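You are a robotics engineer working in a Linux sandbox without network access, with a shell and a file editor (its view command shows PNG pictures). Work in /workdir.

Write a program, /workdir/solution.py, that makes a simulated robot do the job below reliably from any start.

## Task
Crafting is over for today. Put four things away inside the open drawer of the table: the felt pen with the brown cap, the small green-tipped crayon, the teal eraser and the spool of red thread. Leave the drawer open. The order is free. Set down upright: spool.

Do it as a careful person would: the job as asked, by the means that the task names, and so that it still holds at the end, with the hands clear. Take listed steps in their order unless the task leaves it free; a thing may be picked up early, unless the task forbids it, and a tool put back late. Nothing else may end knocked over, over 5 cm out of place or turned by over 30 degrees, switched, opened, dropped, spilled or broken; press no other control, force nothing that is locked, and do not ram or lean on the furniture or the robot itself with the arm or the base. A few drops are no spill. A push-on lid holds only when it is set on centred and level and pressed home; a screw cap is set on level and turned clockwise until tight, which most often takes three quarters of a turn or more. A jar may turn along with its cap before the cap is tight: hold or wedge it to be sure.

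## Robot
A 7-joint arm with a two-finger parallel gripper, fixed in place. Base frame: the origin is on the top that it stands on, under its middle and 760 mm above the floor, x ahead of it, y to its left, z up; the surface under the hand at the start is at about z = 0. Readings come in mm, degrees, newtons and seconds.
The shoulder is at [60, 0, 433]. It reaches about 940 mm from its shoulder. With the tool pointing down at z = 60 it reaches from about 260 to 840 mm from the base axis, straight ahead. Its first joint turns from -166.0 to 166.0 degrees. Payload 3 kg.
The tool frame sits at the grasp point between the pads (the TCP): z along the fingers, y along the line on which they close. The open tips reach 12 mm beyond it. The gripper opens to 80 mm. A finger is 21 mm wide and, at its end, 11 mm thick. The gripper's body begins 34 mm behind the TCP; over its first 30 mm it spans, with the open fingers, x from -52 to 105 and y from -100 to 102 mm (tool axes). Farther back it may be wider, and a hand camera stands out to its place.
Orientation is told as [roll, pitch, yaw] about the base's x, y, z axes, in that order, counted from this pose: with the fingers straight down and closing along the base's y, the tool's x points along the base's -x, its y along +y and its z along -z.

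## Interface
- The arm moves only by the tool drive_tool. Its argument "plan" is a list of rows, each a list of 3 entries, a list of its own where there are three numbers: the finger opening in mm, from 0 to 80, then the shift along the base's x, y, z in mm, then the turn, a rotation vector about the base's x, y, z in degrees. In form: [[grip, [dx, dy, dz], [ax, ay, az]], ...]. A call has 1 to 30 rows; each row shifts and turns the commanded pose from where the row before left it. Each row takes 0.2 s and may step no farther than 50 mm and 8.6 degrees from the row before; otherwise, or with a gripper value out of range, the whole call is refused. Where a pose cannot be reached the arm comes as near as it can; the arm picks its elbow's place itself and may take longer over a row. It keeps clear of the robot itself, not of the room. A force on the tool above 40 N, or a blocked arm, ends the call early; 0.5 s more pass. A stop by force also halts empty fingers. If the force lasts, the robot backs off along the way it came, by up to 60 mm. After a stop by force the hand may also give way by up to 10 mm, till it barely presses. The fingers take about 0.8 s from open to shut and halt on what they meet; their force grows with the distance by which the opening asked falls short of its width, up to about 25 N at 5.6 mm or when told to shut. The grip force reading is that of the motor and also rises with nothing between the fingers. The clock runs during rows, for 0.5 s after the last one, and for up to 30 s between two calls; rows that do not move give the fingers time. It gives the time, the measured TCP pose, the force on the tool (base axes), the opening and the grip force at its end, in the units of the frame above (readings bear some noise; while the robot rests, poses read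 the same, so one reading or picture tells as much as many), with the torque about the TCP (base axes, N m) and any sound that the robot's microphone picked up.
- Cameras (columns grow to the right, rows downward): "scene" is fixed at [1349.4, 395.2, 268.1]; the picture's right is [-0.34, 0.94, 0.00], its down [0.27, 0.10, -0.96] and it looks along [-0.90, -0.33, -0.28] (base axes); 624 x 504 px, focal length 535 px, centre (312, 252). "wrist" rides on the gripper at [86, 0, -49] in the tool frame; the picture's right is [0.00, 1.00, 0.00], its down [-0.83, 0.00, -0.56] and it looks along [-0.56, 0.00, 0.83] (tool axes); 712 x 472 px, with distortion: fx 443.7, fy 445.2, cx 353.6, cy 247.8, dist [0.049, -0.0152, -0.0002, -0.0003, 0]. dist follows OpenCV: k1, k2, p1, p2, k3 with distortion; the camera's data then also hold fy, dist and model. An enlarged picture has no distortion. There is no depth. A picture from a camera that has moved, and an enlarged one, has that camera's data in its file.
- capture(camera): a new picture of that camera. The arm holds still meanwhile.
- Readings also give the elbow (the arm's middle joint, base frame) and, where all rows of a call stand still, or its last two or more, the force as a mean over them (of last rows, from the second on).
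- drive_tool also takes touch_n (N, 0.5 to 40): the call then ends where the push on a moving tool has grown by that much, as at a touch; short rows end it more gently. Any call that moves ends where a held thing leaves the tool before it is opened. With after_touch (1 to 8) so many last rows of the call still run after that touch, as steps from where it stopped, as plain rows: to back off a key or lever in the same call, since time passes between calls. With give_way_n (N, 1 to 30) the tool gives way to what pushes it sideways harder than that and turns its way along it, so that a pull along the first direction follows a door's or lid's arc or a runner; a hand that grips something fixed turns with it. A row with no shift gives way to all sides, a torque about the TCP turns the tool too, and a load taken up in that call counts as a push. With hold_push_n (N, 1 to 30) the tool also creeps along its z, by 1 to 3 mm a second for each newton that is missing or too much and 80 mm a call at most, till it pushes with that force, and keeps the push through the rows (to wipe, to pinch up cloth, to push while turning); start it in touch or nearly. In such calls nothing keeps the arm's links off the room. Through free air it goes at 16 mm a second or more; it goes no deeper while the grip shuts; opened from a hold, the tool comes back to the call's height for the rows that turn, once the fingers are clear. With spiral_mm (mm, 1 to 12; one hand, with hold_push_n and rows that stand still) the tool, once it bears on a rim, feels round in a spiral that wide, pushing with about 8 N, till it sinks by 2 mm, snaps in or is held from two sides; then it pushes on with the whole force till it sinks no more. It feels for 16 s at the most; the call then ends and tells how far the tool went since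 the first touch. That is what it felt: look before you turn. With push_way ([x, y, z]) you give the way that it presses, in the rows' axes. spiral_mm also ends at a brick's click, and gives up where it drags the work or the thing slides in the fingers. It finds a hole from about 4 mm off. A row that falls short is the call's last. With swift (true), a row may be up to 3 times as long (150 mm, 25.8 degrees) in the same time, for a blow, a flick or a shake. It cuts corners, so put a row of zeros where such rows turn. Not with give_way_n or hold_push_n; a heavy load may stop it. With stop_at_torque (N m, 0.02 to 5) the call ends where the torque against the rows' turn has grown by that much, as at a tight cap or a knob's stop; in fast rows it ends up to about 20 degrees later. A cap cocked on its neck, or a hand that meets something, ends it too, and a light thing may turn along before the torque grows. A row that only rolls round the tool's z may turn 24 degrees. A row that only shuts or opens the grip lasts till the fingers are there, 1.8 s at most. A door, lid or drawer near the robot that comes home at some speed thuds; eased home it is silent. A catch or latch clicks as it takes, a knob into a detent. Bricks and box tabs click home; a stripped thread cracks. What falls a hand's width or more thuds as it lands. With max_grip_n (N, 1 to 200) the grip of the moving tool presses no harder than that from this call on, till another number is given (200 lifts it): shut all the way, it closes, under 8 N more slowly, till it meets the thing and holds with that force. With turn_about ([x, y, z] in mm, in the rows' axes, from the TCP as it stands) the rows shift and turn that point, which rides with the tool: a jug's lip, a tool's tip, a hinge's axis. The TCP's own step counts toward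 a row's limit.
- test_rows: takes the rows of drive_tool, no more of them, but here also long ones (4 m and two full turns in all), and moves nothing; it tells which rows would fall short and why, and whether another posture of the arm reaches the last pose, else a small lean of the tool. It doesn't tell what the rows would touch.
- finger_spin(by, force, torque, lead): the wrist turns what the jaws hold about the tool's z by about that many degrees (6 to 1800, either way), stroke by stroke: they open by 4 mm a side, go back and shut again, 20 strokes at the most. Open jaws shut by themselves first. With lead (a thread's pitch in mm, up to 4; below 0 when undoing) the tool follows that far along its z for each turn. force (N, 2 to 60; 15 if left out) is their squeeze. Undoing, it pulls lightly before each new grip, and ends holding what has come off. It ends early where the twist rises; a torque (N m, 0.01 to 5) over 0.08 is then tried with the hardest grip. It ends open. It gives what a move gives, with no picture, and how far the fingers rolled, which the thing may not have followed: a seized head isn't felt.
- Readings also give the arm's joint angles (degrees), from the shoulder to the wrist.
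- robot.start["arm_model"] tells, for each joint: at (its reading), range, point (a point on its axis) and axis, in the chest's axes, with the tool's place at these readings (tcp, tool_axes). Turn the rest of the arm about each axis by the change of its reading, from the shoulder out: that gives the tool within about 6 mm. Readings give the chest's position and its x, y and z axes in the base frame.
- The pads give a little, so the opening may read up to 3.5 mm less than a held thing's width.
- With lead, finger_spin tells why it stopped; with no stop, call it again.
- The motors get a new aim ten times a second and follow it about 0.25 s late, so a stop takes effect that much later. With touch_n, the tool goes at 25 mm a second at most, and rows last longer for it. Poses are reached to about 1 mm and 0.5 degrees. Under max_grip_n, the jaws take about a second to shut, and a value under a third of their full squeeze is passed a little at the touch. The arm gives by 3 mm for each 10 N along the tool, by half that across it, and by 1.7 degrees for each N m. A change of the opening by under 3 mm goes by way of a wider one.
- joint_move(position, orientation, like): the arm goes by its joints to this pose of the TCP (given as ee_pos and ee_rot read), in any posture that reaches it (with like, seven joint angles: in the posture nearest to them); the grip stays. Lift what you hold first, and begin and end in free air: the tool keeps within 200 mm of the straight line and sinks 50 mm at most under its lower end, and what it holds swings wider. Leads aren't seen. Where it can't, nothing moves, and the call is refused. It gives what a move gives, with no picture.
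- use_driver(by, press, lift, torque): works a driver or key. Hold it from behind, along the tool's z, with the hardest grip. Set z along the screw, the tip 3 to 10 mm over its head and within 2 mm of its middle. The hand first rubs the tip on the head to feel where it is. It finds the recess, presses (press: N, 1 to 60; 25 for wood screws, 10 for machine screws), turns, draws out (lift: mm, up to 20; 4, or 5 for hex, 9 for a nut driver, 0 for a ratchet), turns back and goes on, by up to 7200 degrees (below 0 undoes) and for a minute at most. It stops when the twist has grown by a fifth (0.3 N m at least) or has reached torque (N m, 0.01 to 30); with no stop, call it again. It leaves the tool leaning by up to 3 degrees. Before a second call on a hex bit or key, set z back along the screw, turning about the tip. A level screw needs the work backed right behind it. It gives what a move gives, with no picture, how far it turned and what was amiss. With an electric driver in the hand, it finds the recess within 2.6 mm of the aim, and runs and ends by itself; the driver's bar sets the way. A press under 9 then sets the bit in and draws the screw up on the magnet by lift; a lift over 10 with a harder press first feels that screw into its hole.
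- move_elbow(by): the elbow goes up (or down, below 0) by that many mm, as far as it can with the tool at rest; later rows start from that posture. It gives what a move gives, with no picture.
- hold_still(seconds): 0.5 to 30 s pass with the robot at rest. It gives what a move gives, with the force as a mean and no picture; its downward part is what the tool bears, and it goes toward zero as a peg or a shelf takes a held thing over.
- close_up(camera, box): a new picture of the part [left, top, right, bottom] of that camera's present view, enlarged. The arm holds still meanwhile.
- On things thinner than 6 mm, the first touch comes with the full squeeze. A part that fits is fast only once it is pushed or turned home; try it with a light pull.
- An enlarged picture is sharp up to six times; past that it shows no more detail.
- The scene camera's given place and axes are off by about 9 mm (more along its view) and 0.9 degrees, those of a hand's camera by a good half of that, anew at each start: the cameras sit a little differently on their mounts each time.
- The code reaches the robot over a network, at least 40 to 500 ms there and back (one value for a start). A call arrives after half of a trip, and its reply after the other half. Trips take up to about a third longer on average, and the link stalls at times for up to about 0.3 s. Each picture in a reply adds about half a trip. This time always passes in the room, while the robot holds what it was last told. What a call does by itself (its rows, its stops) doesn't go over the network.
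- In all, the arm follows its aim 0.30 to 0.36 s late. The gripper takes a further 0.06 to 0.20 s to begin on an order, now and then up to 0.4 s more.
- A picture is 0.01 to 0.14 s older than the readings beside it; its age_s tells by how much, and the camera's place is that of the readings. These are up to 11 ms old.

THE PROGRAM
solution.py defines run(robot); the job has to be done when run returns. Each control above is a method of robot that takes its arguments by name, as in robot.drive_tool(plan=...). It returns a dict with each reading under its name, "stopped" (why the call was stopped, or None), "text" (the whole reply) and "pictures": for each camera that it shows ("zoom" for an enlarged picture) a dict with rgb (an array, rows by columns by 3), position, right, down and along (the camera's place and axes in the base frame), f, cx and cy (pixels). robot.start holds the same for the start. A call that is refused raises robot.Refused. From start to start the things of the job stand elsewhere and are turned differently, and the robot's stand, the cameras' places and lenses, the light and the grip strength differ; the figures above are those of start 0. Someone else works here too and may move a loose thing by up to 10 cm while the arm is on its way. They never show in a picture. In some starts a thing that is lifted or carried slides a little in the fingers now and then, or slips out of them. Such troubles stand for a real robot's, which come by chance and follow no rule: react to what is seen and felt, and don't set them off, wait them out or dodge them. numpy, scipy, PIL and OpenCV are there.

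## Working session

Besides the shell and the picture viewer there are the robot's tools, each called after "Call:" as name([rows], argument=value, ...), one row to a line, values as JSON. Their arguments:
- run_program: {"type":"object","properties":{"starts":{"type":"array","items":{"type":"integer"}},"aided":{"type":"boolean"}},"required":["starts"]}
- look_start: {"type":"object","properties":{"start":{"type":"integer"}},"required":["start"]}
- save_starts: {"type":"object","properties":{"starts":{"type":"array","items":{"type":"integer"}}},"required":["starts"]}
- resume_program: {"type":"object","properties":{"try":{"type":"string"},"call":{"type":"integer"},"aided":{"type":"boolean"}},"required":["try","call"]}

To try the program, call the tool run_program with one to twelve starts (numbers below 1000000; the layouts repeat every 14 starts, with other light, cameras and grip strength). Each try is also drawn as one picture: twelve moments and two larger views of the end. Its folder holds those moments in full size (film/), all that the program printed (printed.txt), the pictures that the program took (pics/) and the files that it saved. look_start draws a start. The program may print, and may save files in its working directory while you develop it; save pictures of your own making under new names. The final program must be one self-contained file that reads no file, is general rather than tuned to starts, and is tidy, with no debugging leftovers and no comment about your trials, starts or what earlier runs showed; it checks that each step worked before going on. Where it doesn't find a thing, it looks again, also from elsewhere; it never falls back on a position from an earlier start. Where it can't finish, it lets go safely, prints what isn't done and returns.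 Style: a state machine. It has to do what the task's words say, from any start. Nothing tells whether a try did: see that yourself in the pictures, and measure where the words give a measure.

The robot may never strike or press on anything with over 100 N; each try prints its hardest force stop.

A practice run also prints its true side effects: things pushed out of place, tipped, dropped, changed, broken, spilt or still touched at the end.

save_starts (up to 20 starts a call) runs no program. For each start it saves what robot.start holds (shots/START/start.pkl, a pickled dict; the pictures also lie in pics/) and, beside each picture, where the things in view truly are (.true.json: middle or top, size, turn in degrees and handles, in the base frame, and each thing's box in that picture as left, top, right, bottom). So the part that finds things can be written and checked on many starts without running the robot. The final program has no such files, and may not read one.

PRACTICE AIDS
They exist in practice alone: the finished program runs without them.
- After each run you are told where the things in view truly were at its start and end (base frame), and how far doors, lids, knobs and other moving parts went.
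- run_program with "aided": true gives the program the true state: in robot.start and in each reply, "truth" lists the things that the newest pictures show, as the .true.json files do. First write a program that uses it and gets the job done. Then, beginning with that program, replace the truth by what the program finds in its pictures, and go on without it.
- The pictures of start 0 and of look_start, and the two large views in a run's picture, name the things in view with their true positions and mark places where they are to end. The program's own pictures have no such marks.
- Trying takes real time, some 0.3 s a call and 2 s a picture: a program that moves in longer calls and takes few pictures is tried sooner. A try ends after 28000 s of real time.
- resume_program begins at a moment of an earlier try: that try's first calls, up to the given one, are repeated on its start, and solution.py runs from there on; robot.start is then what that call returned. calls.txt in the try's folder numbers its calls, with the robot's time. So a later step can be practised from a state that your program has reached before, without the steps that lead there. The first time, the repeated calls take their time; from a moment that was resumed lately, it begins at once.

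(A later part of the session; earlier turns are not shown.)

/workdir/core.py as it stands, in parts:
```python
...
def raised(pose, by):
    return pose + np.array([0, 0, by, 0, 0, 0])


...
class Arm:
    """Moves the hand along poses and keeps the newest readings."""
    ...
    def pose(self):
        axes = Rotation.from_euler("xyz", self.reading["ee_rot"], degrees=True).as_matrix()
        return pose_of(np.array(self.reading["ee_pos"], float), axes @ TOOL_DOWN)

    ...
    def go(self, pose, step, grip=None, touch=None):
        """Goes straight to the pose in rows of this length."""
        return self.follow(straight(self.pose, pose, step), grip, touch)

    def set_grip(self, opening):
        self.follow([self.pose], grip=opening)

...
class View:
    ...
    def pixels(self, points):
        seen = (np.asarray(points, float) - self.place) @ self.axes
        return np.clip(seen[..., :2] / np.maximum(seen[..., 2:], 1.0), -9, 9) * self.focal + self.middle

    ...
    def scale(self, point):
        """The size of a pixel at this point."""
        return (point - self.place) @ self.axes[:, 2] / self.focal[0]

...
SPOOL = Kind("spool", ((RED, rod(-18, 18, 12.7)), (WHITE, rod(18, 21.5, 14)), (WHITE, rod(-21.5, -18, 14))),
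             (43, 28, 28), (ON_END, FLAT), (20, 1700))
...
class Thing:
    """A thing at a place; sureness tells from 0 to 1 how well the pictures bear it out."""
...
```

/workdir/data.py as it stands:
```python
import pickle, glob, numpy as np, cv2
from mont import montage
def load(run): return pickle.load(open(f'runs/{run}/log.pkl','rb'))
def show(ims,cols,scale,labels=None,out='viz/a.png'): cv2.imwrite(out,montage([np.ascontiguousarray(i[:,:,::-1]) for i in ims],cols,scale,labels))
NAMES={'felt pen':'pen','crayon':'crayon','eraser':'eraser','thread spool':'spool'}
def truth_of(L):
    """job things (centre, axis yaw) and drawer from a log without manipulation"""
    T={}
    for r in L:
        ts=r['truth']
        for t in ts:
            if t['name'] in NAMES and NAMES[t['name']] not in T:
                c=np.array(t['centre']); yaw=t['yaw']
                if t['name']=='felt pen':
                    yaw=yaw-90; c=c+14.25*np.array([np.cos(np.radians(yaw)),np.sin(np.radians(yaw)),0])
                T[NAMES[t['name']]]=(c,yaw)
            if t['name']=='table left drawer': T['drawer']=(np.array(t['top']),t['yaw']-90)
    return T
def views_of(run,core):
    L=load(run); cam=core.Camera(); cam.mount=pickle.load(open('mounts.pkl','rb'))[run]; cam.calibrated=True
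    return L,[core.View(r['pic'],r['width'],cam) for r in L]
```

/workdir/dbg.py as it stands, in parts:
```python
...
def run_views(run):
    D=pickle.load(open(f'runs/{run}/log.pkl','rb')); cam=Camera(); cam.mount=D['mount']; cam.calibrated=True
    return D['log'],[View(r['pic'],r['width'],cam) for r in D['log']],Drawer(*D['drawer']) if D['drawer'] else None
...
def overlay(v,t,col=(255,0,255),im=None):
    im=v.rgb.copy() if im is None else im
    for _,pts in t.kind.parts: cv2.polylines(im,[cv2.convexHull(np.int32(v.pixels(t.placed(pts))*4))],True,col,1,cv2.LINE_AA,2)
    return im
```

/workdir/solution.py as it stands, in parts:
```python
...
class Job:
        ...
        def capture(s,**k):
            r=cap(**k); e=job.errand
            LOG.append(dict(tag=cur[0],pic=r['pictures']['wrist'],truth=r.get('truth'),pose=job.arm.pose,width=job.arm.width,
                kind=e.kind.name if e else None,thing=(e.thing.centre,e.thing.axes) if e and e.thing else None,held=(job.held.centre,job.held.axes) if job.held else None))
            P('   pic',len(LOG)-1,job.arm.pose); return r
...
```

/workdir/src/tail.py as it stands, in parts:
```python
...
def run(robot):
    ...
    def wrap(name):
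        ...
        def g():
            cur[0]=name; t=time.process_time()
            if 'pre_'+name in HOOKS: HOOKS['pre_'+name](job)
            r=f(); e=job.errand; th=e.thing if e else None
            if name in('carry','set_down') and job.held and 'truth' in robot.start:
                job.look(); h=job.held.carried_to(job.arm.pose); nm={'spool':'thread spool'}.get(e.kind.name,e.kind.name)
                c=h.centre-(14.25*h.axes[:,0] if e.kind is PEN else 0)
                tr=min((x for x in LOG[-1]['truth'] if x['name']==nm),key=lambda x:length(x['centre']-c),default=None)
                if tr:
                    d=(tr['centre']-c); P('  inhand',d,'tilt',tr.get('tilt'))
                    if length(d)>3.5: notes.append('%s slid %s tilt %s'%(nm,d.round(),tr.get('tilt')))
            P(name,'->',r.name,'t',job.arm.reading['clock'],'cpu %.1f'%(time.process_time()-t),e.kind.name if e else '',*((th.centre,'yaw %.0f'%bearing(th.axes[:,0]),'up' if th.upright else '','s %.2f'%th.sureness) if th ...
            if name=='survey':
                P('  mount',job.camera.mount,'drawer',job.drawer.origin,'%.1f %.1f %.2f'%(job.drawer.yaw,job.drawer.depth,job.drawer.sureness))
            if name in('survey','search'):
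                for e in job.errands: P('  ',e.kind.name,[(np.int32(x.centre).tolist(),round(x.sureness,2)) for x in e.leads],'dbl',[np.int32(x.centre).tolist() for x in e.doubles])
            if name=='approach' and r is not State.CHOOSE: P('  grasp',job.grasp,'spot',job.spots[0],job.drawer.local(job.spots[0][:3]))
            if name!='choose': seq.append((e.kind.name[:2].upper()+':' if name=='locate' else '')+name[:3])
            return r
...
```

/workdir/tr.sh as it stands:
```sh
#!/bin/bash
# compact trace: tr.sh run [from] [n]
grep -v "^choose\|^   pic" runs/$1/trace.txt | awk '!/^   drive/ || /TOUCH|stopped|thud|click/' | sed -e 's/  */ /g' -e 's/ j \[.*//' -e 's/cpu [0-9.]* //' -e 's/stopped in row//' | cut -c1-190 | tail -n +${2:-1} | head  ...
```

```bash
cd /workdir && for s in 3 9; do echo "== $s"; ./tr.sh 016_start$s 7 | cut -c1-170; done
```

```text
== 3
 eraser [([305, -307, 7], 0.72), ([-214, -173, 6], 0.35)] dbl []
 spool [([195, -256, 22], 0.65), ([305, -703, 14], 0.27)] dbl []
locate -> APPROACH t 90.3 spool [ 196.3 -256.4 21.5] yaw 0 up s 0.72 w 0.1
approach -> GRIP t 99.7 spool [ 195.8 -254.6 21.5] yaw 0 up s 0.74 w 45.7
 grasp [ 195.8 -254.6 29. 90. 0. -0. ] spot [ 623.7 -278.5 -84. 5.1 -0. -0. ] [123.1 13.8 -84. ]
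grip -> LOCATE t 104.0 spool [ 195.8 -254.6 21.5] yaw 0 up s 0.74 w 45.7
locate -> APPROACH t 113.5 spool [ 190.7 -340.4 21.5] yaw 0 up s 0.66 w 0.0
approach -> GRIP t 121.4 spool [ 191.7 -340.4 21.5] yaw 0 up s 0.73 w 46.2
 grasp [ 191.7 -340.4 29. -0. 0. -0. ] spot [ 623.7 -278.5 -84. 5.1 0. -0. ] [123.1 13.8 -84. ]
grip -> CARRY t 127.5 spool [ 191.7 -340.4 21.5] yaw 0 up s 0.73 w 27.0
carry -> LOCATE t 140.3 spool [ 197.8 -339.3 25.2] yaw -179 s 0.73 w 0.0
 elbow [-156 50 59 159 20 2 -124] [ -95 20 13 151 87 38 -166]
locate -> APPROACH t 151.9 spool [ 179.5 -338.1 14. ] yaw -1 s 0.73 w 0.0
approach -> GRIP t 161.2 spool [ 182.5 -338.2 14. ] yaw -1 s 0.57 w 46.1
 grasp [ 179.1 -338.1 20.5 -1.3 -0.7 -28. ] spot [ 166.7 -365.4 28.7 75. -48.3 12.9] [-260.9 276.4 28.7]
grip -> LOCATE t 169.3 spool [ 182.5 -338.2 14. ] yaw -1 s 0.57 w 37.7
 elbow [-115 23 40 153 82 12 -157] [-106 20 32 153 85 16 -158]
locate -> APPROACH t 179.7 spool [ 182.6 -341. 14. ] yaw -2 s 0.71 w 0.2
approach -> GRIP t 190.9 spool [ 182.1 -340.2 14. ] yaw -0 s 0.79 w 45.8
 grasp [ 190.2 -340.3 20.8 -0.5 0.4 50. ] spot [ 216.7 -365.4 33.2 -105. -27. 7.2] [-225.6 240.9 33.2]
grip -> CARRY t 197.2 spool [ 182.1 -340.2 14. ] yaw -0 s 0.79 w 26.5
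 elbow [-36 37 -16 135 -37 50 -16] [-36 37 -16 135 -37 50 -16]
 elbow [-20 34 -38 147 -49 13 50] [-44 28 -17 145 -69 24 63]
 inhand [ 1.9 -0.3 -0.7] tilt 168
carry -> SET_DOWN t 209.2 spool [ 182.1 -340.2 14. ] yaw -0 s 0.79 w 26.5
 drive 20 2 [218.0, -365.5, 33.2] w 26.5 F [0.0, -0.4, -0.4]  17: TOUCH 
 inhand [ 0.9 -0.2 -0.5] tilt 168
set_down -> LET_GO t 216.7 spool [ 182.1 -340.2 14. ] yaw -0 s 0.79 w 26.5
let_go -> LOCATE t 220.3 spool [ 217.1 -368.8 23.8] yaw -107 up s 0.79 w 39.1
 elbow [-154 74 69 155 -130 76 114] [-151 67 68 154 -127 71 118]
 elbow [-162 71 83 156 -88 70 97] [-147 12 76 161 -38 19 71]
 elbow [-157 21 77 159 -54 26 27] [-142 6 69 162 -20 16 3]
locate -> APPROACH t 234.5 spool [ 224. -363.2 21.5] yaw 0 up s 0.63 w 0.1
approach -> GRIP t 241.6 spool [ 224.5 -363.2 21.5] yaw 0 up s 0.58 w 45.8
 grasp [ 224.5 -363.2 29. -15. 0. -0. ] spot [ 623.7 -278.5 -84. 5.1 0. -0. ] [123.1 13.8 -84. ]
grip -> CARRY t 247.6 spool [ 224.5 -363.2 21.5] yaw 0 up s 0.58 w 26.7
 elbow [-110 34 31 144 -70 17 1] [-91 29 15 146 -54 9 -9]
 elbow [-74 39 27 127 -48 22 -12] [-56 35 11 130 -23 16 -29]
 inhand [-1.4 -0.2 0.1] tilt 179
carry -> SET_DOWN t 258.6 spool [ 224.5 -363.2 21.5] yaw 0 up s 0.58 w 26.7
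 drive 21 2 [625.3, -279.0, -83.4] w 26.7 F [0.3, 0.4, 0.2]  18: TOUCH 
 inhand [-1.3 0.1 0.6] tilt 180
set_down -> LET_GO t 270.9 spool [ 224.5 -363.2 21.5] yaw 0 up s 0.58 w 26.7
let_go -> INSPECT t 274.5 spool [ 623.3 -279.1 -91.4] yaw 5 up s 0.58 w 39.2
inspect -> CHOOSE t 287.4 spool [ 623.3 -279.1 -91.4] yaw 5 up s 0.58 w 0.0
locate -> CHOOSE t 295.3 spool [ 622.5 -280. -91.5] yaw 0 up s 0.65 w 0.0
finish -> DONE t 302.1 spool [ 622.5 -280. -91.5] yaw 0 up s 0.65 w 80.0
== 9
 eraser [([404, 532, 6], 0.75)] dbl []
 spool [([398, 313, 24], 0.71), ([401, -428, 13], 0.49), ([480, -329, 29], 0.27)] dbl [[263, -570, 33]]
locate -> APPROACH t 106.7 spool [398.6 313.3 21.5] yaw 0 up s 0.74 w 0.2
approach -> GRIP t 114.3 spool [399.1 315.3 21.5] yaw 0 up s 0.78 w 46.6
 grasp [399.1 315.3 29. 75. 0. -0. ] spot [296.1 670.3 -84. 115.3 0. -0. ] [143.2 68.8 -84. ]
grip -> CARRY t 120.7 spool [399.1 315.3 21.5] yaw 0 up s 0.78 w 27.0
carry -> LOCATE t 134.8 spool [397.9 320.1 25.1] yaw -105 s 0.78 w 0.1
locate -> APPROACH t 144.2 spool [392.5 299.7 14. ] yaw 75 s 0.77 w 0.1
approach -> GRIP t 154.3 spool [392.5 302.8 14. ] yaw 75 s 0.57 w 45.6
 grasp [391.6 299.5 20.5 74.7 27. -7.4] spot [424.1 340.3 28.7 150. -25. -43.3] [-180. 213.3 28.7]
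grip -> CARRY t 161.4 spool [392.5 302.8 14. ] yaw 75 s 0.57 w 26.4
 elbow [ 87 48 -27 121 136 -5 -178] [ 87 48 -27 121 136 -5 -178]
 inhand [ 0.3 -1.5 6.1] tilt 13
carry -> SET_DOWN t 171.2 spool [392.5 302.8 14. ] yaw 75 s 0.57 w 26.4
 drive 21 2 [425.2, 340.4, 31.7] w 0.0 F [-0.3, 0.0, 0.5]  14: TOUCH 
set_down -> LOCATE t 178.2 spool [429.3 338. 23.9] yaw 151 up s 0.57 w 0.0
 elbow [ 130 77 -58 133 43 23 -104] [ 79 34 -24 129 -68 39 -28]
locate -> APPROACH t 191.3 spool [453.9 324.5 14. ] yaw 156 s 0.76 w 0.0
 elbow [ 76 24 -30 144 -5 10 42] [ 63 22 -21 143 -25 11 57]
approach -> GRIP t 201.8 spool [457.3 323. 14. ] yaw 156 s 0.75 w 46.1
 grasp [454.2 324.4 20.5 -24.4 -11.6 -25.5] spot [424.1 340.3 28.7 150. -25. -43.3] [-180. 213.3 28.7]
grip -> LOCATE t 210.5 spool [457.3 323. 14. ] yaw 156 s 0.75 w 38.4
 elbow [ 90 40 -43 137 -13 5 93] [ 81 35 -37 135 -39 9 113]
locate -> APPROACH t 221.3 spool [458.1 330.6 14. ] yaw -26 s 0.72 w 0.0
approach -> GRIP t 232.1 spool [457.7 330.4 14. ] yaw -25 s 0.79 w 46.1
 grasp [450.4 333.8 20.8 155.2 -21. -45.4] spot [424.1 340.3 33.2 -15. -7.2 -27. ] [-180. 213.3 33.2]
grip -> CARRY t 238.4 spool [457.7 330.4 14. ] yaw -25 s 0.79 w 25.8
 inhand [ 0.5 0.9 -1.2] tilt 168
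carry -> SET_DOWN t 249.6 spool [457.7 330.4 14. ] yaw -25 s 0.79 w 25.8
 drive 20 2 [422.8, 339.1, 33.3] w 25.8 F [0.1, 0.8, 0.5]  16: TOUCH 
 inhand [-0.1 1.6 -0.9] tilt 167
set_down -> LET_GO t 257.2 spool [457.7 330.4 14. ] yaw -25 s 0.79 w 25.8
let_go -> LOCATE t 261.1 spool [429.1 337.4 24. ] yaw 163 up s 0.79 w 37.8
 elbow [ 94 39 -44 140 -21 0 95] [ 85 36 -40 137 -50 4 117]
locate -> APPROACH t 271.6 spool [422.8 344.9 21.5] yaw 0 up s 0.68 w 0.1
approach -> GRIP t 279.1 spool [423. 345.9 21.5] yaw 0 up s 0.65 w 45.3
 grasp [423. 345.9 29. 75. 0. -0. ] spot [296.1 670.3 -84. 115.3 0. -0. ] [143.2 68.8 -84. ]
grip -> CARRY t 285.3 spool [423. 345.9 21.5] yaw 0 up s 0.65 w 26.7
 elbow [ 36 44 20 113 -31 27 -35] [ 43 42 13 114 -20 25 -42]
 inhand [ 1.6 -1.4 0.3] tilt 179
carry -> SET_DOWN t 293.6 spool [423. 345.9 21.5] yaw 0 up s 0.65 w 26.7
 drive 20 2 [296.0, 669.1, -82.1] w 26.6 F [-0.3, 0.0, 0.4]  14: TOUCH 
 inhand [ 0.9 -2. -0.8] tilt 180
set_down -> LET_GO t 305.4 spool [423. 345.9 21.5] yaw 0 up s 0.65 w 26.6
let_go -> INSPECT t 309.0 spool [296.1 669. -91.4] yaw -128 up s 0.65 w 38.7
inspect -> CHOOSE t 321.5 spool [296.1 669. -91.4] yaw -128 up s 0.65 w 0.0
locate -> CHOOSE t 332.3 spool [297.7 668.7 -91.5] yaw 0 up s 0.67 w 0.0
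finish -> DONE t 340.1 spool [297.7 668.7 -91.5] yaw 0 up s 0.67 w 79.6
```

View /workdir/runs/016_start3/film.png

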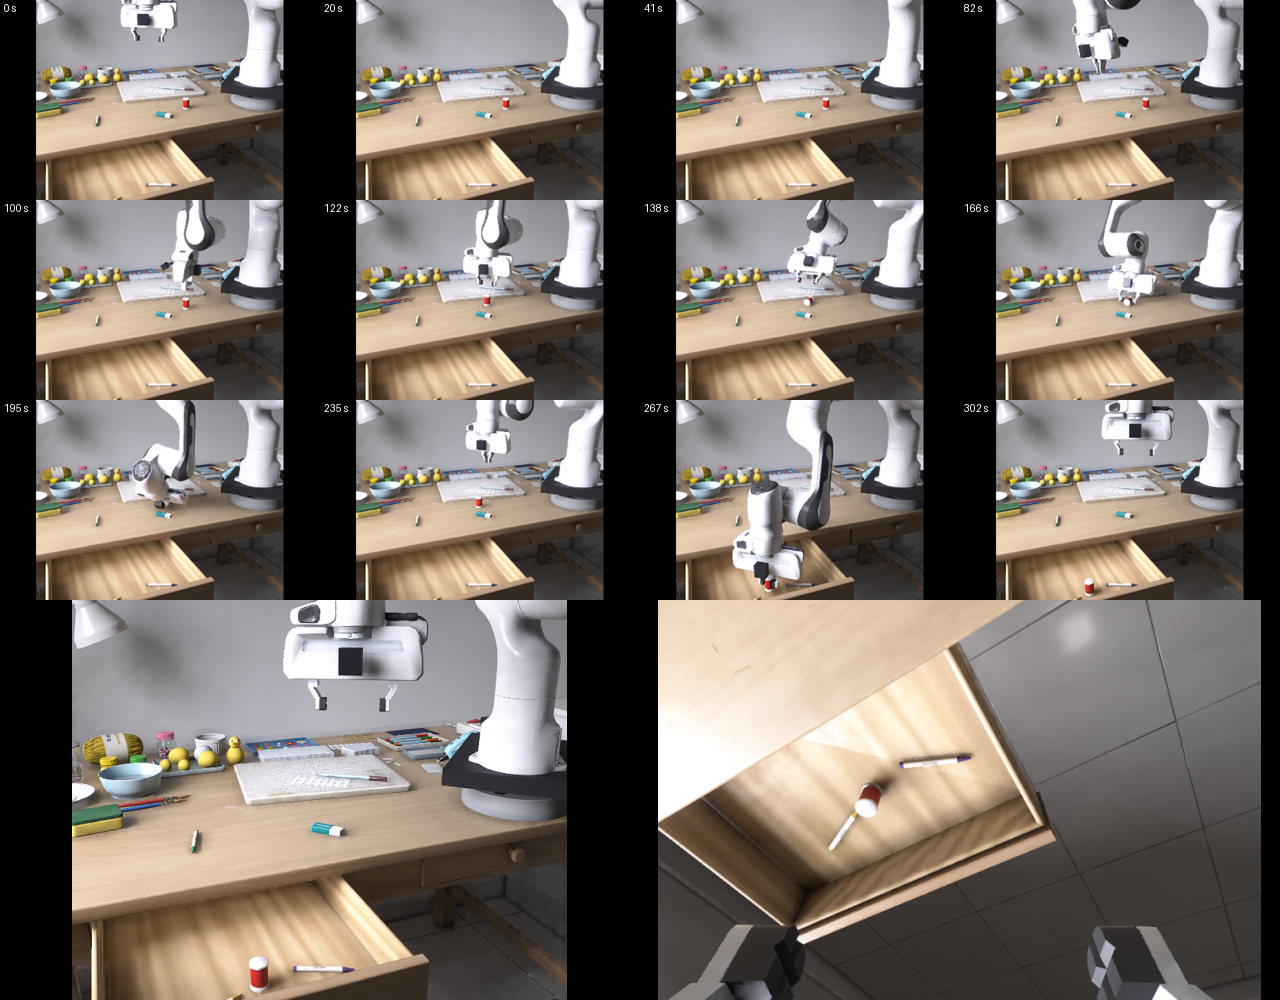

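```bash
cd /workdir && python3 - <<'E'
from dbg import *
ims=[]
for run in ['016_start3','016_start9','016_start8','016_start5','016_start0']:
    log,views,dr=run_views(run)
    row=[]
    for i,(r,v) in enumerate(zip(log,views)):
        if r['tag'] in('locate',):
            tr=[x for x in r['truth'] if x['name']=='thread spool']
            if not tr: continue
            c=np.array(tr[0]['centre'],float); p=v.pixels(c); s=36/v.scale(c)
            M=np.array([[64/s,0,64-p[0]*64/s],[0,64/s,64-p[1]*64/s]])
            im=cv2.warpAffine(v.rgb,M,(128,128),flags=cv2.INTER_CUBIC)
            cv2.putText(im,'%d t%s'%(i,tr[0].get('tilt')),(2,12),0,0.4,(0,0,255),1)
            row.append(im)
    if run=='016_start3': print(tr)
    row=row[:12]; row+= [np.zeros((128,128,3),np.uint8)]*(12-len(row)); ims.append(np.hstack(row))
cv2.imwrite('viz/a.png',np.vstack(ims)[...,::-1])
E
```

```text
[]
```

View /workdir/viz/a.png

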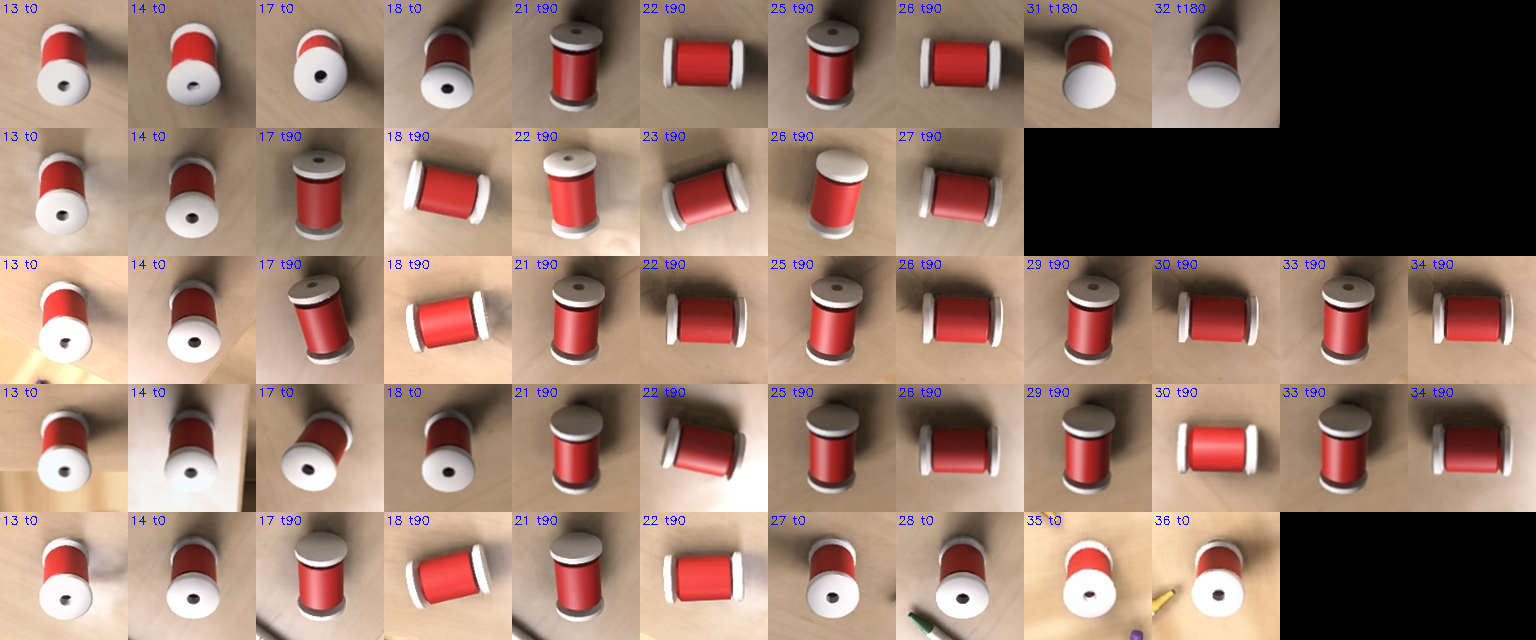

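```bash
cd /workdir && for s in 8 5; do echo "== $s"; ./tr.sh 016_start$s 9 | cut -c1-150 | grep -v elbow; done; grep -n "spool" runs/016_start8/trace.txt | head -0; python3 - <<'E'
from dbg import *
log,views,dr=run_views('016_start8')
ims=[]
for i,(r,v) in enumerate(zip(log,views)):
    tr=[x for x in r['truth'] if x['name']=='thread spool']
    if i>16 and i<34: print(i,r['tag'],tr[0]['centre'] if tr else None, tr[0].get('turn') if tr else None,r['thing'][0] if r['thing'] else None)
    if i in(19,20,24,28): ims.append(overlay(v,Thing(SPOOL,*r['thing'])))
cv2.imwrite('viz/a.png',np.vstack([np.hstack(ims[:2]),np.hstack(ims[2:4])])[...,::-1])
print(tr)
E
```

```text
== 8
approach -> GRIP t 93.6 spool [689.9 78.5 21.5] yaw 0 up s 0.73 w 46.2
 grasp [689.9 78.5 29. 30. 0. -0. ] spot [666.5 258. -84. 90.1 0. -0. ] [136.7 34.4 -84. ]
grip -> CARRY t 99.7 spool [689.9 78.5 21.5] yaw 0 up s 0.73 w 26.8
carry -> LOCATE t 111.1 spool [693.9 81.4 25.1] yaw -150 s 0.73 w 0.0
locate -> APPROACH t 122.9 spool [685. 48.2 14. ] yaw 41 s 0.70 w 0.0
approach -> GRIP t 132.6 spool [684.9 48.3 14. ] yaw 43 s 0.60 w 46.1
 grasp [682.3 46. 20.5 42.7 19. -20.6] spot [714.9 53.5 28.7 90. -50. 0. ] [-67.8 -13.7 28.7]
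grip -> LOCATE t 139.2 spool [684.9 48.3 14. ] yaw 43 s 0.60 w 37.6
locate -> APPROACH t 148.4 spool [685.8 47.5 14. ] yaw 43 s 0.73 w 0.0
approach -> GRIP t 158.1 spool [685.5 47.8 14. ] yaw 43 s 0.64 w 45.3
 grasp [682.1 41.7 26.2 40. 25.8 -14.5] spot [714.9 53.5 32.9 90. -50. 0. ] [-67.8 -13.7 32.9]
grip -> LOCATE t 164.7 spool [685.5 47.8 14. ] yaw 43 s 0.64 w 37.7
locate -> APPROACH t 174.1 spool [678.2 55.9 14. ] yaw 41 s 0.72 w 0.0
approach -> GRIP t 183.8 spool [677.8 55.3 14. ] yaw 42 s 0.58 w 45.9
 grasp [675.2 52.9 20.5 41.7 18.6 -20.9] spot [714.9 53.5 28.7 90. -50. 0. ] [-67.8 -13.7 28.7]
grip -> LOCATE t 190.6 spool [677.8 55.3 14. ] yaw 42 s 0.58 w 37.9
locate -> APPROACH t 201.5 spool [677.1 55.5 14. ] yaw 42 s 0.73 w 0.0
approach -> GRIP t 211.1 spool [676.5 55. 14. ] yaw 42 s 0.66 w 46.1
 grasp [673.1 48.9 26.2 39.9 25.7 -14.6] spot [714.9 53.5 32.9 90. -50. 0. ] [-67.8 -13.7 32.9]
grip -> LOCATE t 217.6 spool [676.5 55. 14. ] yaw 42 s 0.66 w 38.3
locate -> APPROACH t 228.4 spool [674.8 57.4 14. ] yaw 44 s 0.72 w 0.0
approach -> GRIP t 238.2 spool [674.7 56.5 14. ] yaw 43 s 0.60 w 46.3
 grasp [668.4 53.6 26.2 45.2 12.3 -26.9] spot [714.9 53.5 32.9 90. -50. 0. ] [-67.8 -13.7 32.9]
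grip -> LOCATE t 244.9 spool [674.7 56.5 14. ] yaw 43 s 0.60 w 38.3
locate -> APPROACH t 254.0 spool [674.9 57.2 14. ] yaw 44 s 0.72 w 0.2
approach -> GRIP t 262.0 spool [673.8 57.2 14. ] yaw 44 s 0.70 w 45.7
 grasp [671.1 46. 31.2 38.7 33. -7.9] spot [714.9 53.5 37.3 90. -50. 0. ] [-67.8 -13.7 37.3]
grip -> LOCATE t 269.6 spool [673.8 57.2 14. ] yaw 44 s 0.70 w 37.8
locate -> APPROACH t 278.7 spool [675.7 55.7 14. ] yaw 42 s 0.73 w 0.0
approach -> GRIP t 287.3 spool [676.7 55.4 14. ] yaw 42 s 0.60 w 45.5
 grasp [665.3 53.6 31.2 46.9 5.4 -33.5] spot [714.9 53.5 37.3 90. -50. -0. ] [-67.8 -13.7 37.3]
grip -> LOCATE t 294.5 spool [676.7 55.4 14. ] yaw 42 s 0.60 w 37.8
locate -> APPROACH t 302.5 spool [678.3 53.5 14. ] yaw 44 s 0.72 w 0.0
approach -> GRIP t 307.1 spool [678.3 53.5 14. ] yaw 42 s 0.73 w 60.4
 grasp [678.3 53.5 17. -47.6 0. -0. ] spot [714.9 61.3 17. 90. 0. -0. ] [-60. -13.8 17. ]
grip -> CARRY t 312.8 spool [678.3 53.5 14. ] yaw 42 s 0.73 w 42.2
 inhand [-0.2 0.2 -0.2] tilt 90
carry -> SET_DOWN t 320.4 spool [678.3 53.5 14. ] yaw 42 s 0.73 w 42.2
 drive 21 2 [714.5, 61.7, 15.9] w 42.2 F [0.2, -0.4, 0.7]  17: TOUCH 
 inhand [0.5 0.9 0.1] tilt 90
set_down -> LET_GO t 327.2 spool [678.3 53.5 14. ] yaw 42 s 0.73 w 42.2
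let_go -> LOCATE t 330.9 spool [714.5 61.1 14. ] yaw 180 s 0.73 w 54.0
locate -> APPROACH t 337.8 spool [715. 62.2 14. ] yaw 0 s 0.70 w 0.0
approach -> GRIP t 342.8 spool [715. 62.4 14. ] yaw 0 s 0.46 w 46.2
 grasp [711.5 62.4 20.5 0.3 0.2 -28. ] spot [689.9 61.3 28.7 90. -50. 0. ] [-60. 11.2 28.7]
grip -> LOCATE t 349.3 spool [715. 62.4 14. ] yaw 0 s 0.46 w 37.7
locate -> APPROACH t 357.2 spool [714.3 63.8 14. ] yaw 1 s 0.70 w 0.0
approach -> CHOOSE t 362.1 spool [714.3 63.8 14. ] yaw 1 s 0.70 w 0.0
finish -> DONE t 365.7 spool [714.3 63.8 14. ] yaw 1 s 0.70 w 79.7
== 5
locate -> APPROACH t 99.2 spool [445.6 566.7 21.5] yaw 0 up s 0.72 w 0.0
approach -> GRIP t 107.3 spool [447.3 568. 21.5] yaw 0 up s 0.70 w 46.3
 grasp [447.3 568. 29. 45. 0. -0. ] spot [248.9 622.4 -84. 135.4 0. 0. ] [143.2 34.4 -84. ]
grip -> LOCATE t 111.5 spool [447.3 568. 21.5] yaw 0 up s 0.70 w 46.3
locate -> APPROACH t 119.4 spool [486.4 489.4 21.5] yaw 0 up s 0.72 w 0.0
approach -> GRIP t 127.3 spool [485.9 490.4 21.5] yaw 0 up s 0.75 w 45.9
 grasp [485.9 490.4 29. 105. 0. -0. ] spot [248.9 622.4 -84. 125.4 0. -0. ] [143.2 34.4 -84. ]
grip -> CARRY t 133.4 spool [485.9 490.4 21.5] yaw 0 up s 0.75 w 26.9
carry -> LOCATE t 145.9 spool [489. 485.9 25.1] yaw 105 s 0.75 w 0.2
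locate -> APPROACH t 153.4 spool [478.2 522.1 14. ] yaw -74 s 0.71 w 0.2
approach -> GRIP t 163.1 spool [477.4 523.9 14. ] yaw -75 s 0.74 w 46.5
 grasp [478.3 520.6 20.5 104.7 27.1 7.1] spot [510.9 515.4 28.7 135. -35.4 -35.4] [-118.5 -73.5 28.7]
grip -> LOCATE t 171.8 spool [477.4 523.9 14. ] yaw -75 s 0.74 w 37.6
locate -> APPROACH t 182.5 spool [477.6 522.5 14. ] yaw 104 s 0.70 w 0.1
approach -> GRIP t 193.3 spool [477. 525.2 14. ] yaw 103 s 0.74 w 45.8
 grasp [480.6 519.3 26.2 101. 25.2 15.5] spot [510.9 490.4 32.9 135. -35.4 -35.4] [-136. -55.7 32.9]
grip -> LOCATE t 201.0 spool [477. 525.2 14. ] yaw 103 s 0.74 w 38.4
locate -> APPROACH t 211.5 spool [477.2 523.2 14. ] yaw 105 s 0.68 w 0.1
approach -> GRIP t 220.9 spool [476.9 524.6 14. ] yaw 102 s 0.77 w 45.9
 grasp [476.2 517.8 26.2 104.8 29.4 -3. ] spot [510.9 490.4 32.9 135. -35.4 -35.4] [-136. -55.7 32.9]
grip -> LOCATE t 228.6 spool [476.9 524.6 14. ] yaw 102 s 0.77 w 38.2
locate -> APPROACH t 237.5 spool [477.5 522.9 14. ] yaw 104 s 0.70 w 0.0
approach -> GRIP t 248.3 spool [476.4 524.2 14. ] yaw 105 s 0.80 w 46.3
 grasp [485. 516.4 31.2 99.8 22.9 25. ] spot [510.9 465.4 37.3 135. -35.4 -35.4] [-153.6 -37.9 37.3]
grip -> LOCATE t 256.9 spool [476.4 524.2 14. ] yaw 105 s 0.80 w 38.0
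locate -> APPROACH t 267.3 spool [476.9 522.7 14. ] yaw 105 s 0.69 w 0.2
approach -> GRIP t 277.0 spool [477. 524.8 14. ] yaw 103 s 0.74 w 45.8
 grasp [473.1 513.9 31.2 108.2 32. -11.4] spot [510.9 465.4 37.3 135. -35.4 -35.4] [-153.6 -37.9 37.3]
grip -> LOCATE t 285.1 spool [477. 524.8 14. ] yaw 103 s 0.74 w 37.7
locate -> APPROACH t 296.7 spool [478. 523.2 14. ] yaw -75 s 0.70 w 0.1
approach -> GRIP t 302.7 spool [478.8 524.2 14. ] yaw -74 s 0.72 w 60.5
 grasp [478.8 524.2 17. 15.5 0. -0. ] spot [510.9 515.4 17. 135. 0. -0. ] [-118.5 -73.5 17. ]
grip -> CARRY t 309.7 spool [478.8 524.2 14. ] yaw -74 s 0.72 w 42.1
 inhand [ 1.5 -1.2 -3.7] tilt 91
carry -> SET_DOWN t 317.1 spool [478.8 524.2 14. ] yaw -74 s 0.72 w 42.1
 drive 20 2 [511.5, 515.8, 20.2] w 42.1 F [-0.2, 0.2, 0.7]  13: TOUCH 
 inhand [ 1. -1.2 -3.1] tilt 90
set_down -> LET_GO t 324.2 spool [478.8 524.2 14. ] yaw -74 s 0.72 w 42.1
let_go -> LOCATE t 327.9 spool [512. 515.2 14. ] yaw 46 s 0.72 w 54.3
locate -> APPROACH t 335.8 spool [513.3 514.8 14. ] yaw 45 s 0.69 w 0.0
approach -> GRIP t 342.0 spool [515.2 516.1 14. ] yaw 46 s 0.56 w 46.0
 grasp [512.8 513.6 20.5 46.2 20.2 -19.4] spot [460.9 490.4 28.7 135. -35.4 -35.4] [-100.5 -20.6 28.7]
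grip -> LOCATE t 350.0 spool [515.2 516.1 14. ] yaw 46 s 0.56 w 38.6
locate -> APPROACH t 359.4 spool [514.8 513.4 14. ] yaw 45 s 0.69 w 0.0
approach -> GRIP t 372.3 spool [514.9 514. 14. ] yaw 46 s 0.77 w 46.0
 grasp [509.3 508.2 20.8 226.2 36.1 -34.6] spot [510.9 465.4 33.2 -30. -14. -24.2] [-153.6 -37.9 33.2]
grip -> CARRY t 378.7 spool [514.9 514. 14. ] yaw 46 s 0.77 w 26.1
 inhand [-0.7 -1.3 -0.4] tilt 12
carry -> SET_DOWN t 397.8 spool [514.9 514. 14. ] yaw 46 s 0.77 w 26.1
 drive 21 2 [510.6, 465.4, 32.2] w 26.1 F [0.1, -0.1, 0.6]  18: TOUCH 
 inhand [ 0.2 -0.5 0.7] tilt 12
set_down -> LET_GO t 405.7 spool [514.9 514. 14. ] yaw 46 s 0.77 w 26.1
let_go -> LOCATE t 410.1 spool [513.8 463.5 23.9] yaw 151 up s 0.77 w 38.3
locate -> APPROACH t 420.6 spool [507.2 465.4 21.5] yaw 0 up s 0.71 w 0.3
approach -> CHOOSE t 428.6 spool [507.2 465.4 21.5] yaw 0 up s 0.71 w 0.3
finish -> DONE t 433.0 spool [507.2 465.4 21.5] yaw 0 up s 0.71 w 79.8
17 locate [685.0, 47.0, 14.0] None [693.85  81.4   25.12]
18 locate [685.0, 47.0, 14.0] None [693.85  81.4   25.12]
19 approach [685.0, 47.0, 14.0] None [684.96  48.21  14.  ]
20 grip [685.0, 47.0, 14.0] None [684.87  48.31  14.  ]
21 locate [685.0, 47.0, 14.0] None [684.87  48.31  14.  ]
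22 locate [685.0, 47.0, 14.0] None [684.87  48.31  14.  ]
23 approach [685.0, 47.0, 14.0] None [685.77  47.49  14.  ]
24 grip [685.0, 47.0, 14.0] None [685.52  47.76  14.  ]
25 locate [678.0, 55.0, 14.0] None [685.52  47.76  14.  ]
26 locate [678.0, 55.0, 14.0] None [685.52  47.76  14.  ]
27 approach [678.0, 55.0, 14.0] None [678.22  55.94  14.  ]
28 grip [678.0, 55.0, 14.0] None [677.82  55.26  14.  ]
29 locate [677.0, 54.0, 14.0] None [677.82  55.26  14.  ]
30 locate [677.0, 54.0, 14.0] None [677.82  55.26  14.  ]
31 approach [677.0, 54.0, 14.0] None [677.07  55.47  14.  ]
32 grip [677.0, 54.0, 14.0] None [676.52  54.97  14.  ]
33 locate [675.0, 56.0, 14.0] None [676.52  54.97  14.  ]
[{'name': 'thread spool', 'centre': [714.0, 63.0, 14.0], 'size': [28.0, 28.0, 43.0], 'yaw': 91.0, 'tilt': 90, 'foot_top_z': [-6.0, 34.0]}]
```

View /workdir/viz/a.png

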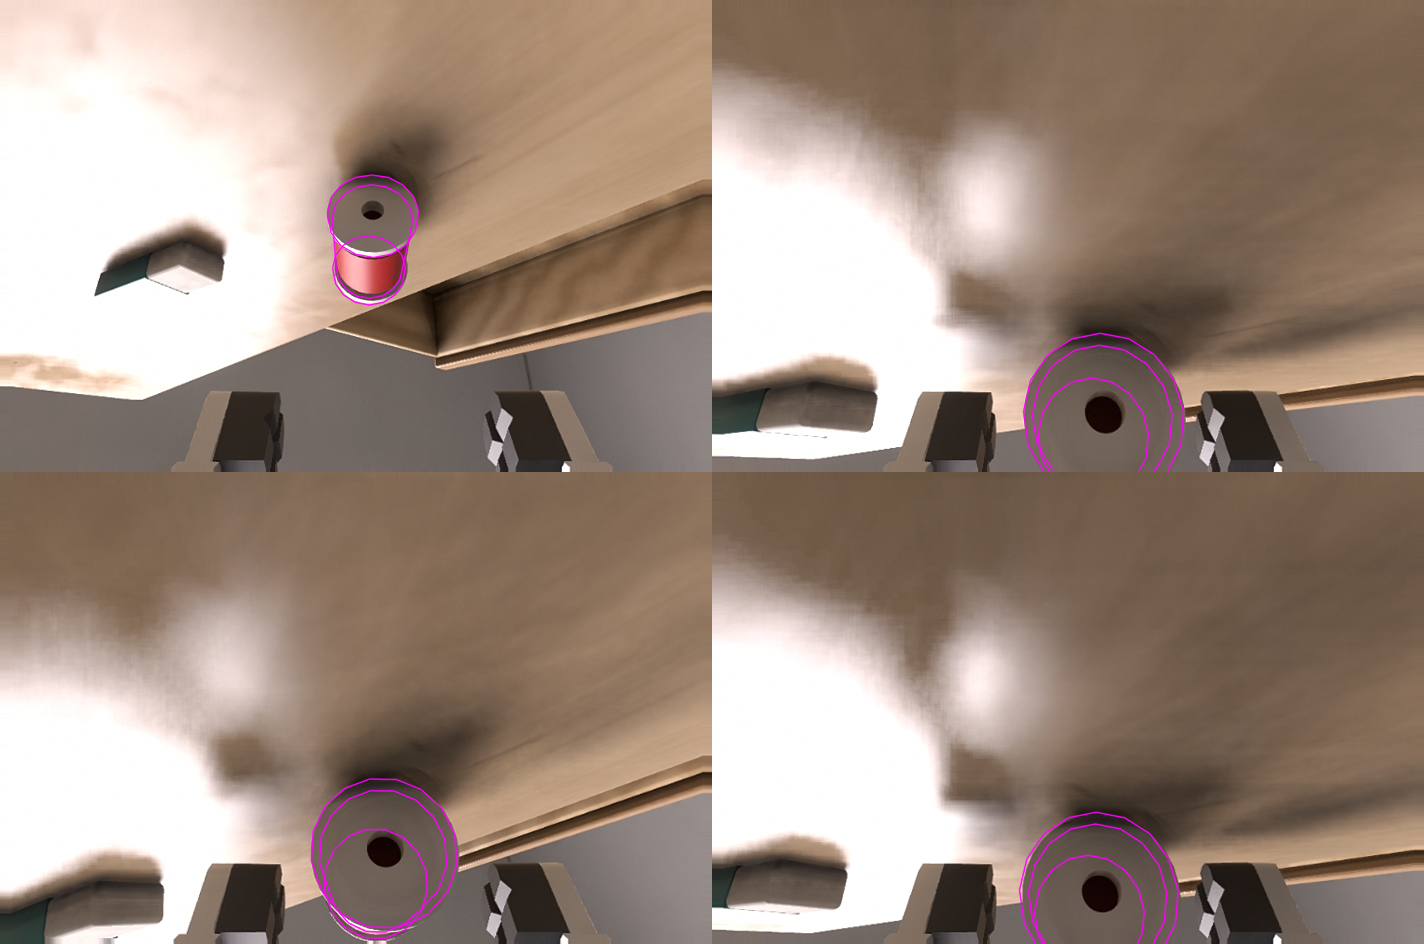

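```bash
cd /workdir && grep -n -B3 -A2 "held thing left" runs/0{07,08,09,10,11,12,13,14,15}_*/trace.txt | grep -v "pic\|choose" | cut -c1-200; grep -h "slid" runs/01[0-5]*/printed.txt | cut -c1-300 | head
```

```text
runs/011_start11/trace.txt-75-grip -> CARRY t 208.9 cpu 0.1 eraser [242.9  23.2   6.2] yaw -54  s 0.81 w 21.1 j [-48  55  39 158  67 -21 -27]
runs/011_start11/trace.txt-76-   keys {'stops so far': '1, the hardest at 40 N'}
runs/011_start11/trace.txt:78:   drive 19 None [255.9, -87.2, 76.8] w 0.0 F [-0.2, 0.9, -0.8] stopped in row 12: the held thing left the tool 
runs/011_start11/trace.txt-79-   keys {'out of reach, approached as far as the arm can': "row 11 (row 11: the arm would meet the robot's body; short by 26.0 mm and 2.0 degrees)", 'stops so far': '1, t
runs/011_start11/trace.txt-80-carry -> LOCATE t 214.3 cpu 0.1 eraser [260.2 -71.9   6.8] yaw -105  s 0.81 w 0.0 j [-45  26  21 161 104   9 -25]
--
runs/014_start11/trace.txt-61-grip -> CARRY t 191.9 cpu 0.2 eraser [333.9  57.4   6.2] yaw -41  s 0.67 w 20.8 j [ 36  43  -8 142 130   7 -59]
runs/014_start11/trace.txt-62-   elbow [ 28  30 -11 151  94   5 -95] [ 28  30 -11 151  94   5 -95]
runs/014_start11/trace.txt:63:   drive 8 None [390.5, -42.3, 72.7] w 0.0 F [0.1, 0.3, -0.3] stopped in row 7: the held thing left the tool 
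runs/014_start11/trace.txt-64-carry -> LOCATE t 199.6 cpu 0.0 eraser [390.8 -41.8   6.4] yaw 55  s 0.67 w 0.0 j [  25   31  -16  149   89    8 -132]
runs/014_start11/trace.txt-65-   elbow [  33   19  -25  158   65    9 -110] [  20   17  -14  160   55    5 -103]
--
runs/014_start11/trace.txt-142-grip -> CARRY t 408.2 cpu 0.1 crayon [550.6 116.7   4.1] yaw -3  s 0.43 w 7.0 j [ -10   49   16  121  -51   15 -126]
runs/014_start11/trace.txt-143-   elbow [ -16   40   22  127  -46   20 -130] [   9   36    2  131   -6   12 -159]
runs/014_start11/trace.txt-144-   elbow [ 22  32 -15 145  71   8 -33] [ 11  31  -6 146  61   3 -26]
runs/014_start11/trace.txt:145:   drive 10 None [404.3, -71.7, 73.6] w 0.2 F [-0.4, -0.7, 0.1] stopped in row 10: the held thing left the tool 
runs/014_start11/trace.txt-146-carry -> LOCATE t 424.2 cpu 0.0 crayon [404.3 -71.8   4.5] yaw 96  s 0.43 w 0.2 j [ 11  30  -8 148  79   4   8]
runs/014_start11/trace.txt-147-   elbow [ 23  19 -22 156  58   8  28] [  9  17 -10 158  43   4  38]
--
runs/014_start11/trace.txt-158-grip -> CARRY t 451.8 cpu 0.1 crayon [430.9 -64.2   4.1] yaw -54  s 0.38 w 6.8 j [  -9   42   -1  147   -7   -9 -130]
runs/014_start11/trace.txt-159-carry -> LOCATE t 453.8 cpu 0.0 crayon [431.7 -65.1   4.1] yaw -54  s 0.38 w 0.0 j [ -11   29    0  153   -8   -2 -129]
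runs/014_start11/trace.txt:160:   drive 3 None [432.2, -65.5, 78.7] w 0.0 F [1.0, 0.1, -0.8] stopped in row 2: the held thing left the tool 
--
runs/014_start13/trace.txt-57-   drive 12 2 [291.6, 245.7, 12.2] w 26.0 F [-0.1, -0.3, 0.3] stopped in row 8: TOUCH 
runs/014_start13/trace.txt-59-grip -> CARRY t 194.6 cpu 0.2 crayon [291.1 247.3   4.1] yaw -138  s 0.33 w 6.8 j [ 32  46  23 146  59 -19 -50]
runs/014_start13/trace.txt:60:   drive 9 None [333.6, 430.4, 73.4] w 0.0 F [-0.4, 0.3, 0.5] stopped in row 9: the held thing left the tool 
runs/014_start13/trace.txt-61-carry -> LOCATE t 199.0 cpu 0.0 crayon [333.6 431.1   4.2] yaw -88  s 0.33 w 0.0 j [ 75  38 -13 128  31  16 -56]
--
runs/014_start8/trace.txt-115-   drive 3 3 [691.2, 77.7, 28.1] w 46.2 F [-0.1, 0.1, 0.4]  
runs/014_start8/trace.txt-117-grip -> CARRY t 304.9 cpu 0.1 spool [691.8  78.8  21.5] yaw 0 up s 0.67 w 27.0 j [14 55 -7 98 12 26 -1]
runs/014_start8/trace.txt:118:   drive 11 None [685.4, 136.8, 89.1] w 0.1 F [1.3, -1.1, -0.8] stopped in row 7: the held thing left the tool 
runs/014_start8/trace.txt-119-carry -> LOCATE t 311.4 cpu 0.0 spool [685.4 137.3 -91.4] yaw 57 up s 0.67 w 0.1 j [  4  47   7 102 -11  30 -70]
--
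runs/015_start4/trace.txt-118-   drive 3 3 [340.9, 247.6, 28.4] w 46.0 F [0.0, -0.4, 0.3]  
runs/015_start4/trace.txt-120-grip -> CARRY t 365.8 cpu 0.1 spool [341.9 247.2  21.5] yaw 0 up s 0.75 w 26.5 j [ 40  39   6 148  26  -8 -70]
runs/015_start4/trace.txt:121:   drive 12 None [372.4, 394.7, 88.9] w 0.0 F [-0.6, -0.4, 0.5] stopped in row 12: the held thing left the tool 
runs/015_start4/trace.txt-122-carry -> LOCATE t 371.0 cpu 0.0 spool [371.9 394.5  21.6] yaw 7 up s 0.75 w 0.0 j [ 79  37 -22 129  42  20   0]
runs/015_start4/trace.txt-123-   elbow [ 83  32 -26 132  37  23   3] [ 75  30 -19 132  29  20   9]
sur FE:ok CR:loc app ER:loc app gri car ER:ok ER:loc SP:loc app SP:ok SP:loc CR:loc app gri car CR:loc app gri car CR:ok SP:loc fin ['carry:the held thing left the tool; the commande', 'eraser slid [ 3. 20. -1.] tilt 0', 'eraser slid [ 4. 20. -0.] tilt 1', 'carry: the held thing left the tool; the c
sur FE:ok CR:ok ER:ok SP:loc SP:ok SP:loc fin ['eraser slid [-4.  2. -2.] tilt 1', 'eraser slid [-4.  2. -1.] tilt 1', 'thread spool slid [-0. -0. -7.] tilt 1', 'thread spool slid [-0. -0. -9.] tilt 1']grep: runs/007_*/trace.txt: No such file or directory
grep: runs/008_*/trace.txt: No such file or directory
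grep: runs/009_*/trace.txt: No such file or directory
grep: runs/012_*/trace.txt: No such file or directory
grep: runs/013_*/trace.txt: No such file or directory
```

```bash
cd /workdir && sed -n 55,75p runs/016_start8/calls.txt | cut -c1-220; ls runs/016_start8/pics | tr '\n' ' ' | sed 's/_wrist.json//g; s/[0-9]*_wrist.png//g' | cut -c1-400
```

```text
55 110.1 s drive_tool
56 111.1 s drive_tool
57 112.0 s drive_tool
58 114.5 s move_elbow
59 116.6 s drive_tool
60 116.7 s capture
61 118.8 s move_elbow
62 121.0 s drive_tool
63 122.9 s drive_tool
64 123.0 s capture
65 124.1 s test_rows
66 126.5 s drive_tool
67 127.8 s move_elbow
68 130.2 s drive_tool
69 132.6 s drive_tool
70 132.7 s capture
71 136.4 s drive_tool
72 136.5 s capture
73 138.1 s drive_tool
74 139.2 s drive_tool
75 141.0 s drive_tool
000_scene.json 000_scene.png 000  006  008  010  013  015  017  020  022  024  027  029  035  041  046  050  055  058  074  079  086  088  095  099  106  108  115  119  126  128  135  139  146  148  155  159  166  169  175  178  184  186  193  196  202  204  209  213  217  219  226  229  234  238  242  244  249  253  
```

```bash
cd /workdir && cat > probe_tail.py <<'E'

def run(robot):
    arm=Arm(robot); np.set_printoptions(precision=1,suppress=True)
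    p=arm.pose; print('at',p)
    def shut(tag):
        arm.set_grip(0); w=arm.width; r=arm.reading
        r2=robot.hold_still(seconds=1.0)
        print(tag,'pose',arm.pose[:3],'w',w,r2['gripper_width'],'F',r['contact_force'],r['grasp_force'])
        arm.set_grip(46)
    shut('as planned')
    arm.go(raised(p,-10),1,touch=2); print('touch',arm.pose[:3])
    arm.go(raised(arm.pose,1.2),5); q=arm.pose
    shut('low')
    arm.go(raised(q,1.5),5); shut('low+1.5')
    arm.go(q,5); arm.set_grip(0); arm.go(raised(q,50),12); print('lifted',arm.width)
    r=robot.capture(camera='scene'); r=robot.close_up(camera='scene',box=[280,250,440,380])
    r=robot.capture(camera='wrist'); print([x for x in r['truth'] if 'spool' in x['name']],arm.pose)
E
cat core.py probe_tail.py > solution.py
```

```text
(no output)
```

Call:
resume_program(try="016_start8", call=72, aided=true)

```text
start 8: the program ran to its end; ended at 153 s after 18 calls; force stops 0; side effects: thread spool tipped; picture: runs/017_start8/film.png
truly, at the start (base frame, mm): felt pen middle [337.0, -251.0, 21.0], turned -127.0 degrees; table left drawer top [700.0, 200.0, -113.0], turned 180.0 degrees; crayon middle [653.0, -79.0, 4.0], turned -62.0 degrees; eraser middle [781.0, 7.0, 6.0], turned 164.0 degrees; thread spool middle [690.0, 78.0, 22.0], turned 43.0 degrees; crayon middle [588.0, 245.0, -109.0], turned 157.0 degrees; left table drawer middle [700.0, 213.0, -90.0], slid to 310.0 (shut 0.0, open 310.0)
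truly, at the end (base frame, mm): felt pen middle [337.0, -251.0, 21.0], turned -127.0 degrees; table left drawer top [700.0, 200.0, -113.0], turned 180.0 degrees; crayon middle [653.0, -79.0, 4.0], turned -62.0 degrees; eraser middle [781.0, 7.0, 6.0], turned 164.0 degrees; thread spool middle [678.0, -4.0, 14.0], turned 158.0 degrees; left table drawer middle [700.0, 213.0, -90.0], slid to 310.0 (shut 0.0, open 310.0); crayon middle [588.0, 245.0, -109.0], turned 157.0 degrees; crayon middle [758.0, 273.0, -109.0], turned -156.0 degrees; sponge middle [890.0, -190.0, 16.0]; art brush middle [817.0, -262.0, 5.0], turned -176.0 degrees; art brush middle [805.0, -292.0, 5.0], turned -179.0 degrees; card fence middle [400.0, -250.0, 16.0], turned 144.0 degrees
truly, parts that move: left table drawer slides from 0 (shut) to 310 (open) mm: 310 at the start, 310 to 310 on the way, 310 at the end; glue gun trigger turns from 0 (shut) to 24 (open) degrees: -0 at the start, -0 to -0 on the way, -0 at the end
at [679.3  41.8  29.3  42.6  18.6 -20.6]
as planned pose [679.5  41.7  29.5] w 0.0 0.0 F [0.6, -0.6, 0.1] 19.5
touch [679.7  41.6  29. ]
low pose [679.5  41.7  29.7] w 0.3 0.3 F [-0.6, -0.1, 0.6] 19.4
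low+1.5 pose [679.7  41.7  31.9] w 0.2 0.2 F [0.2, 0.8, 0.0] 19.4
lifted 0.0
[{'name': 'thread spool', 'centre': [678.0, -4.0, 14.0], 'size': [28.0, 28.0, 43.0], 'yaw': 158.0, 'tilt': 90, 'foot_top_z': [-5.0, 33.0]}] [678.9  40.7  80.5  42.5  19.1 -20.8]
```

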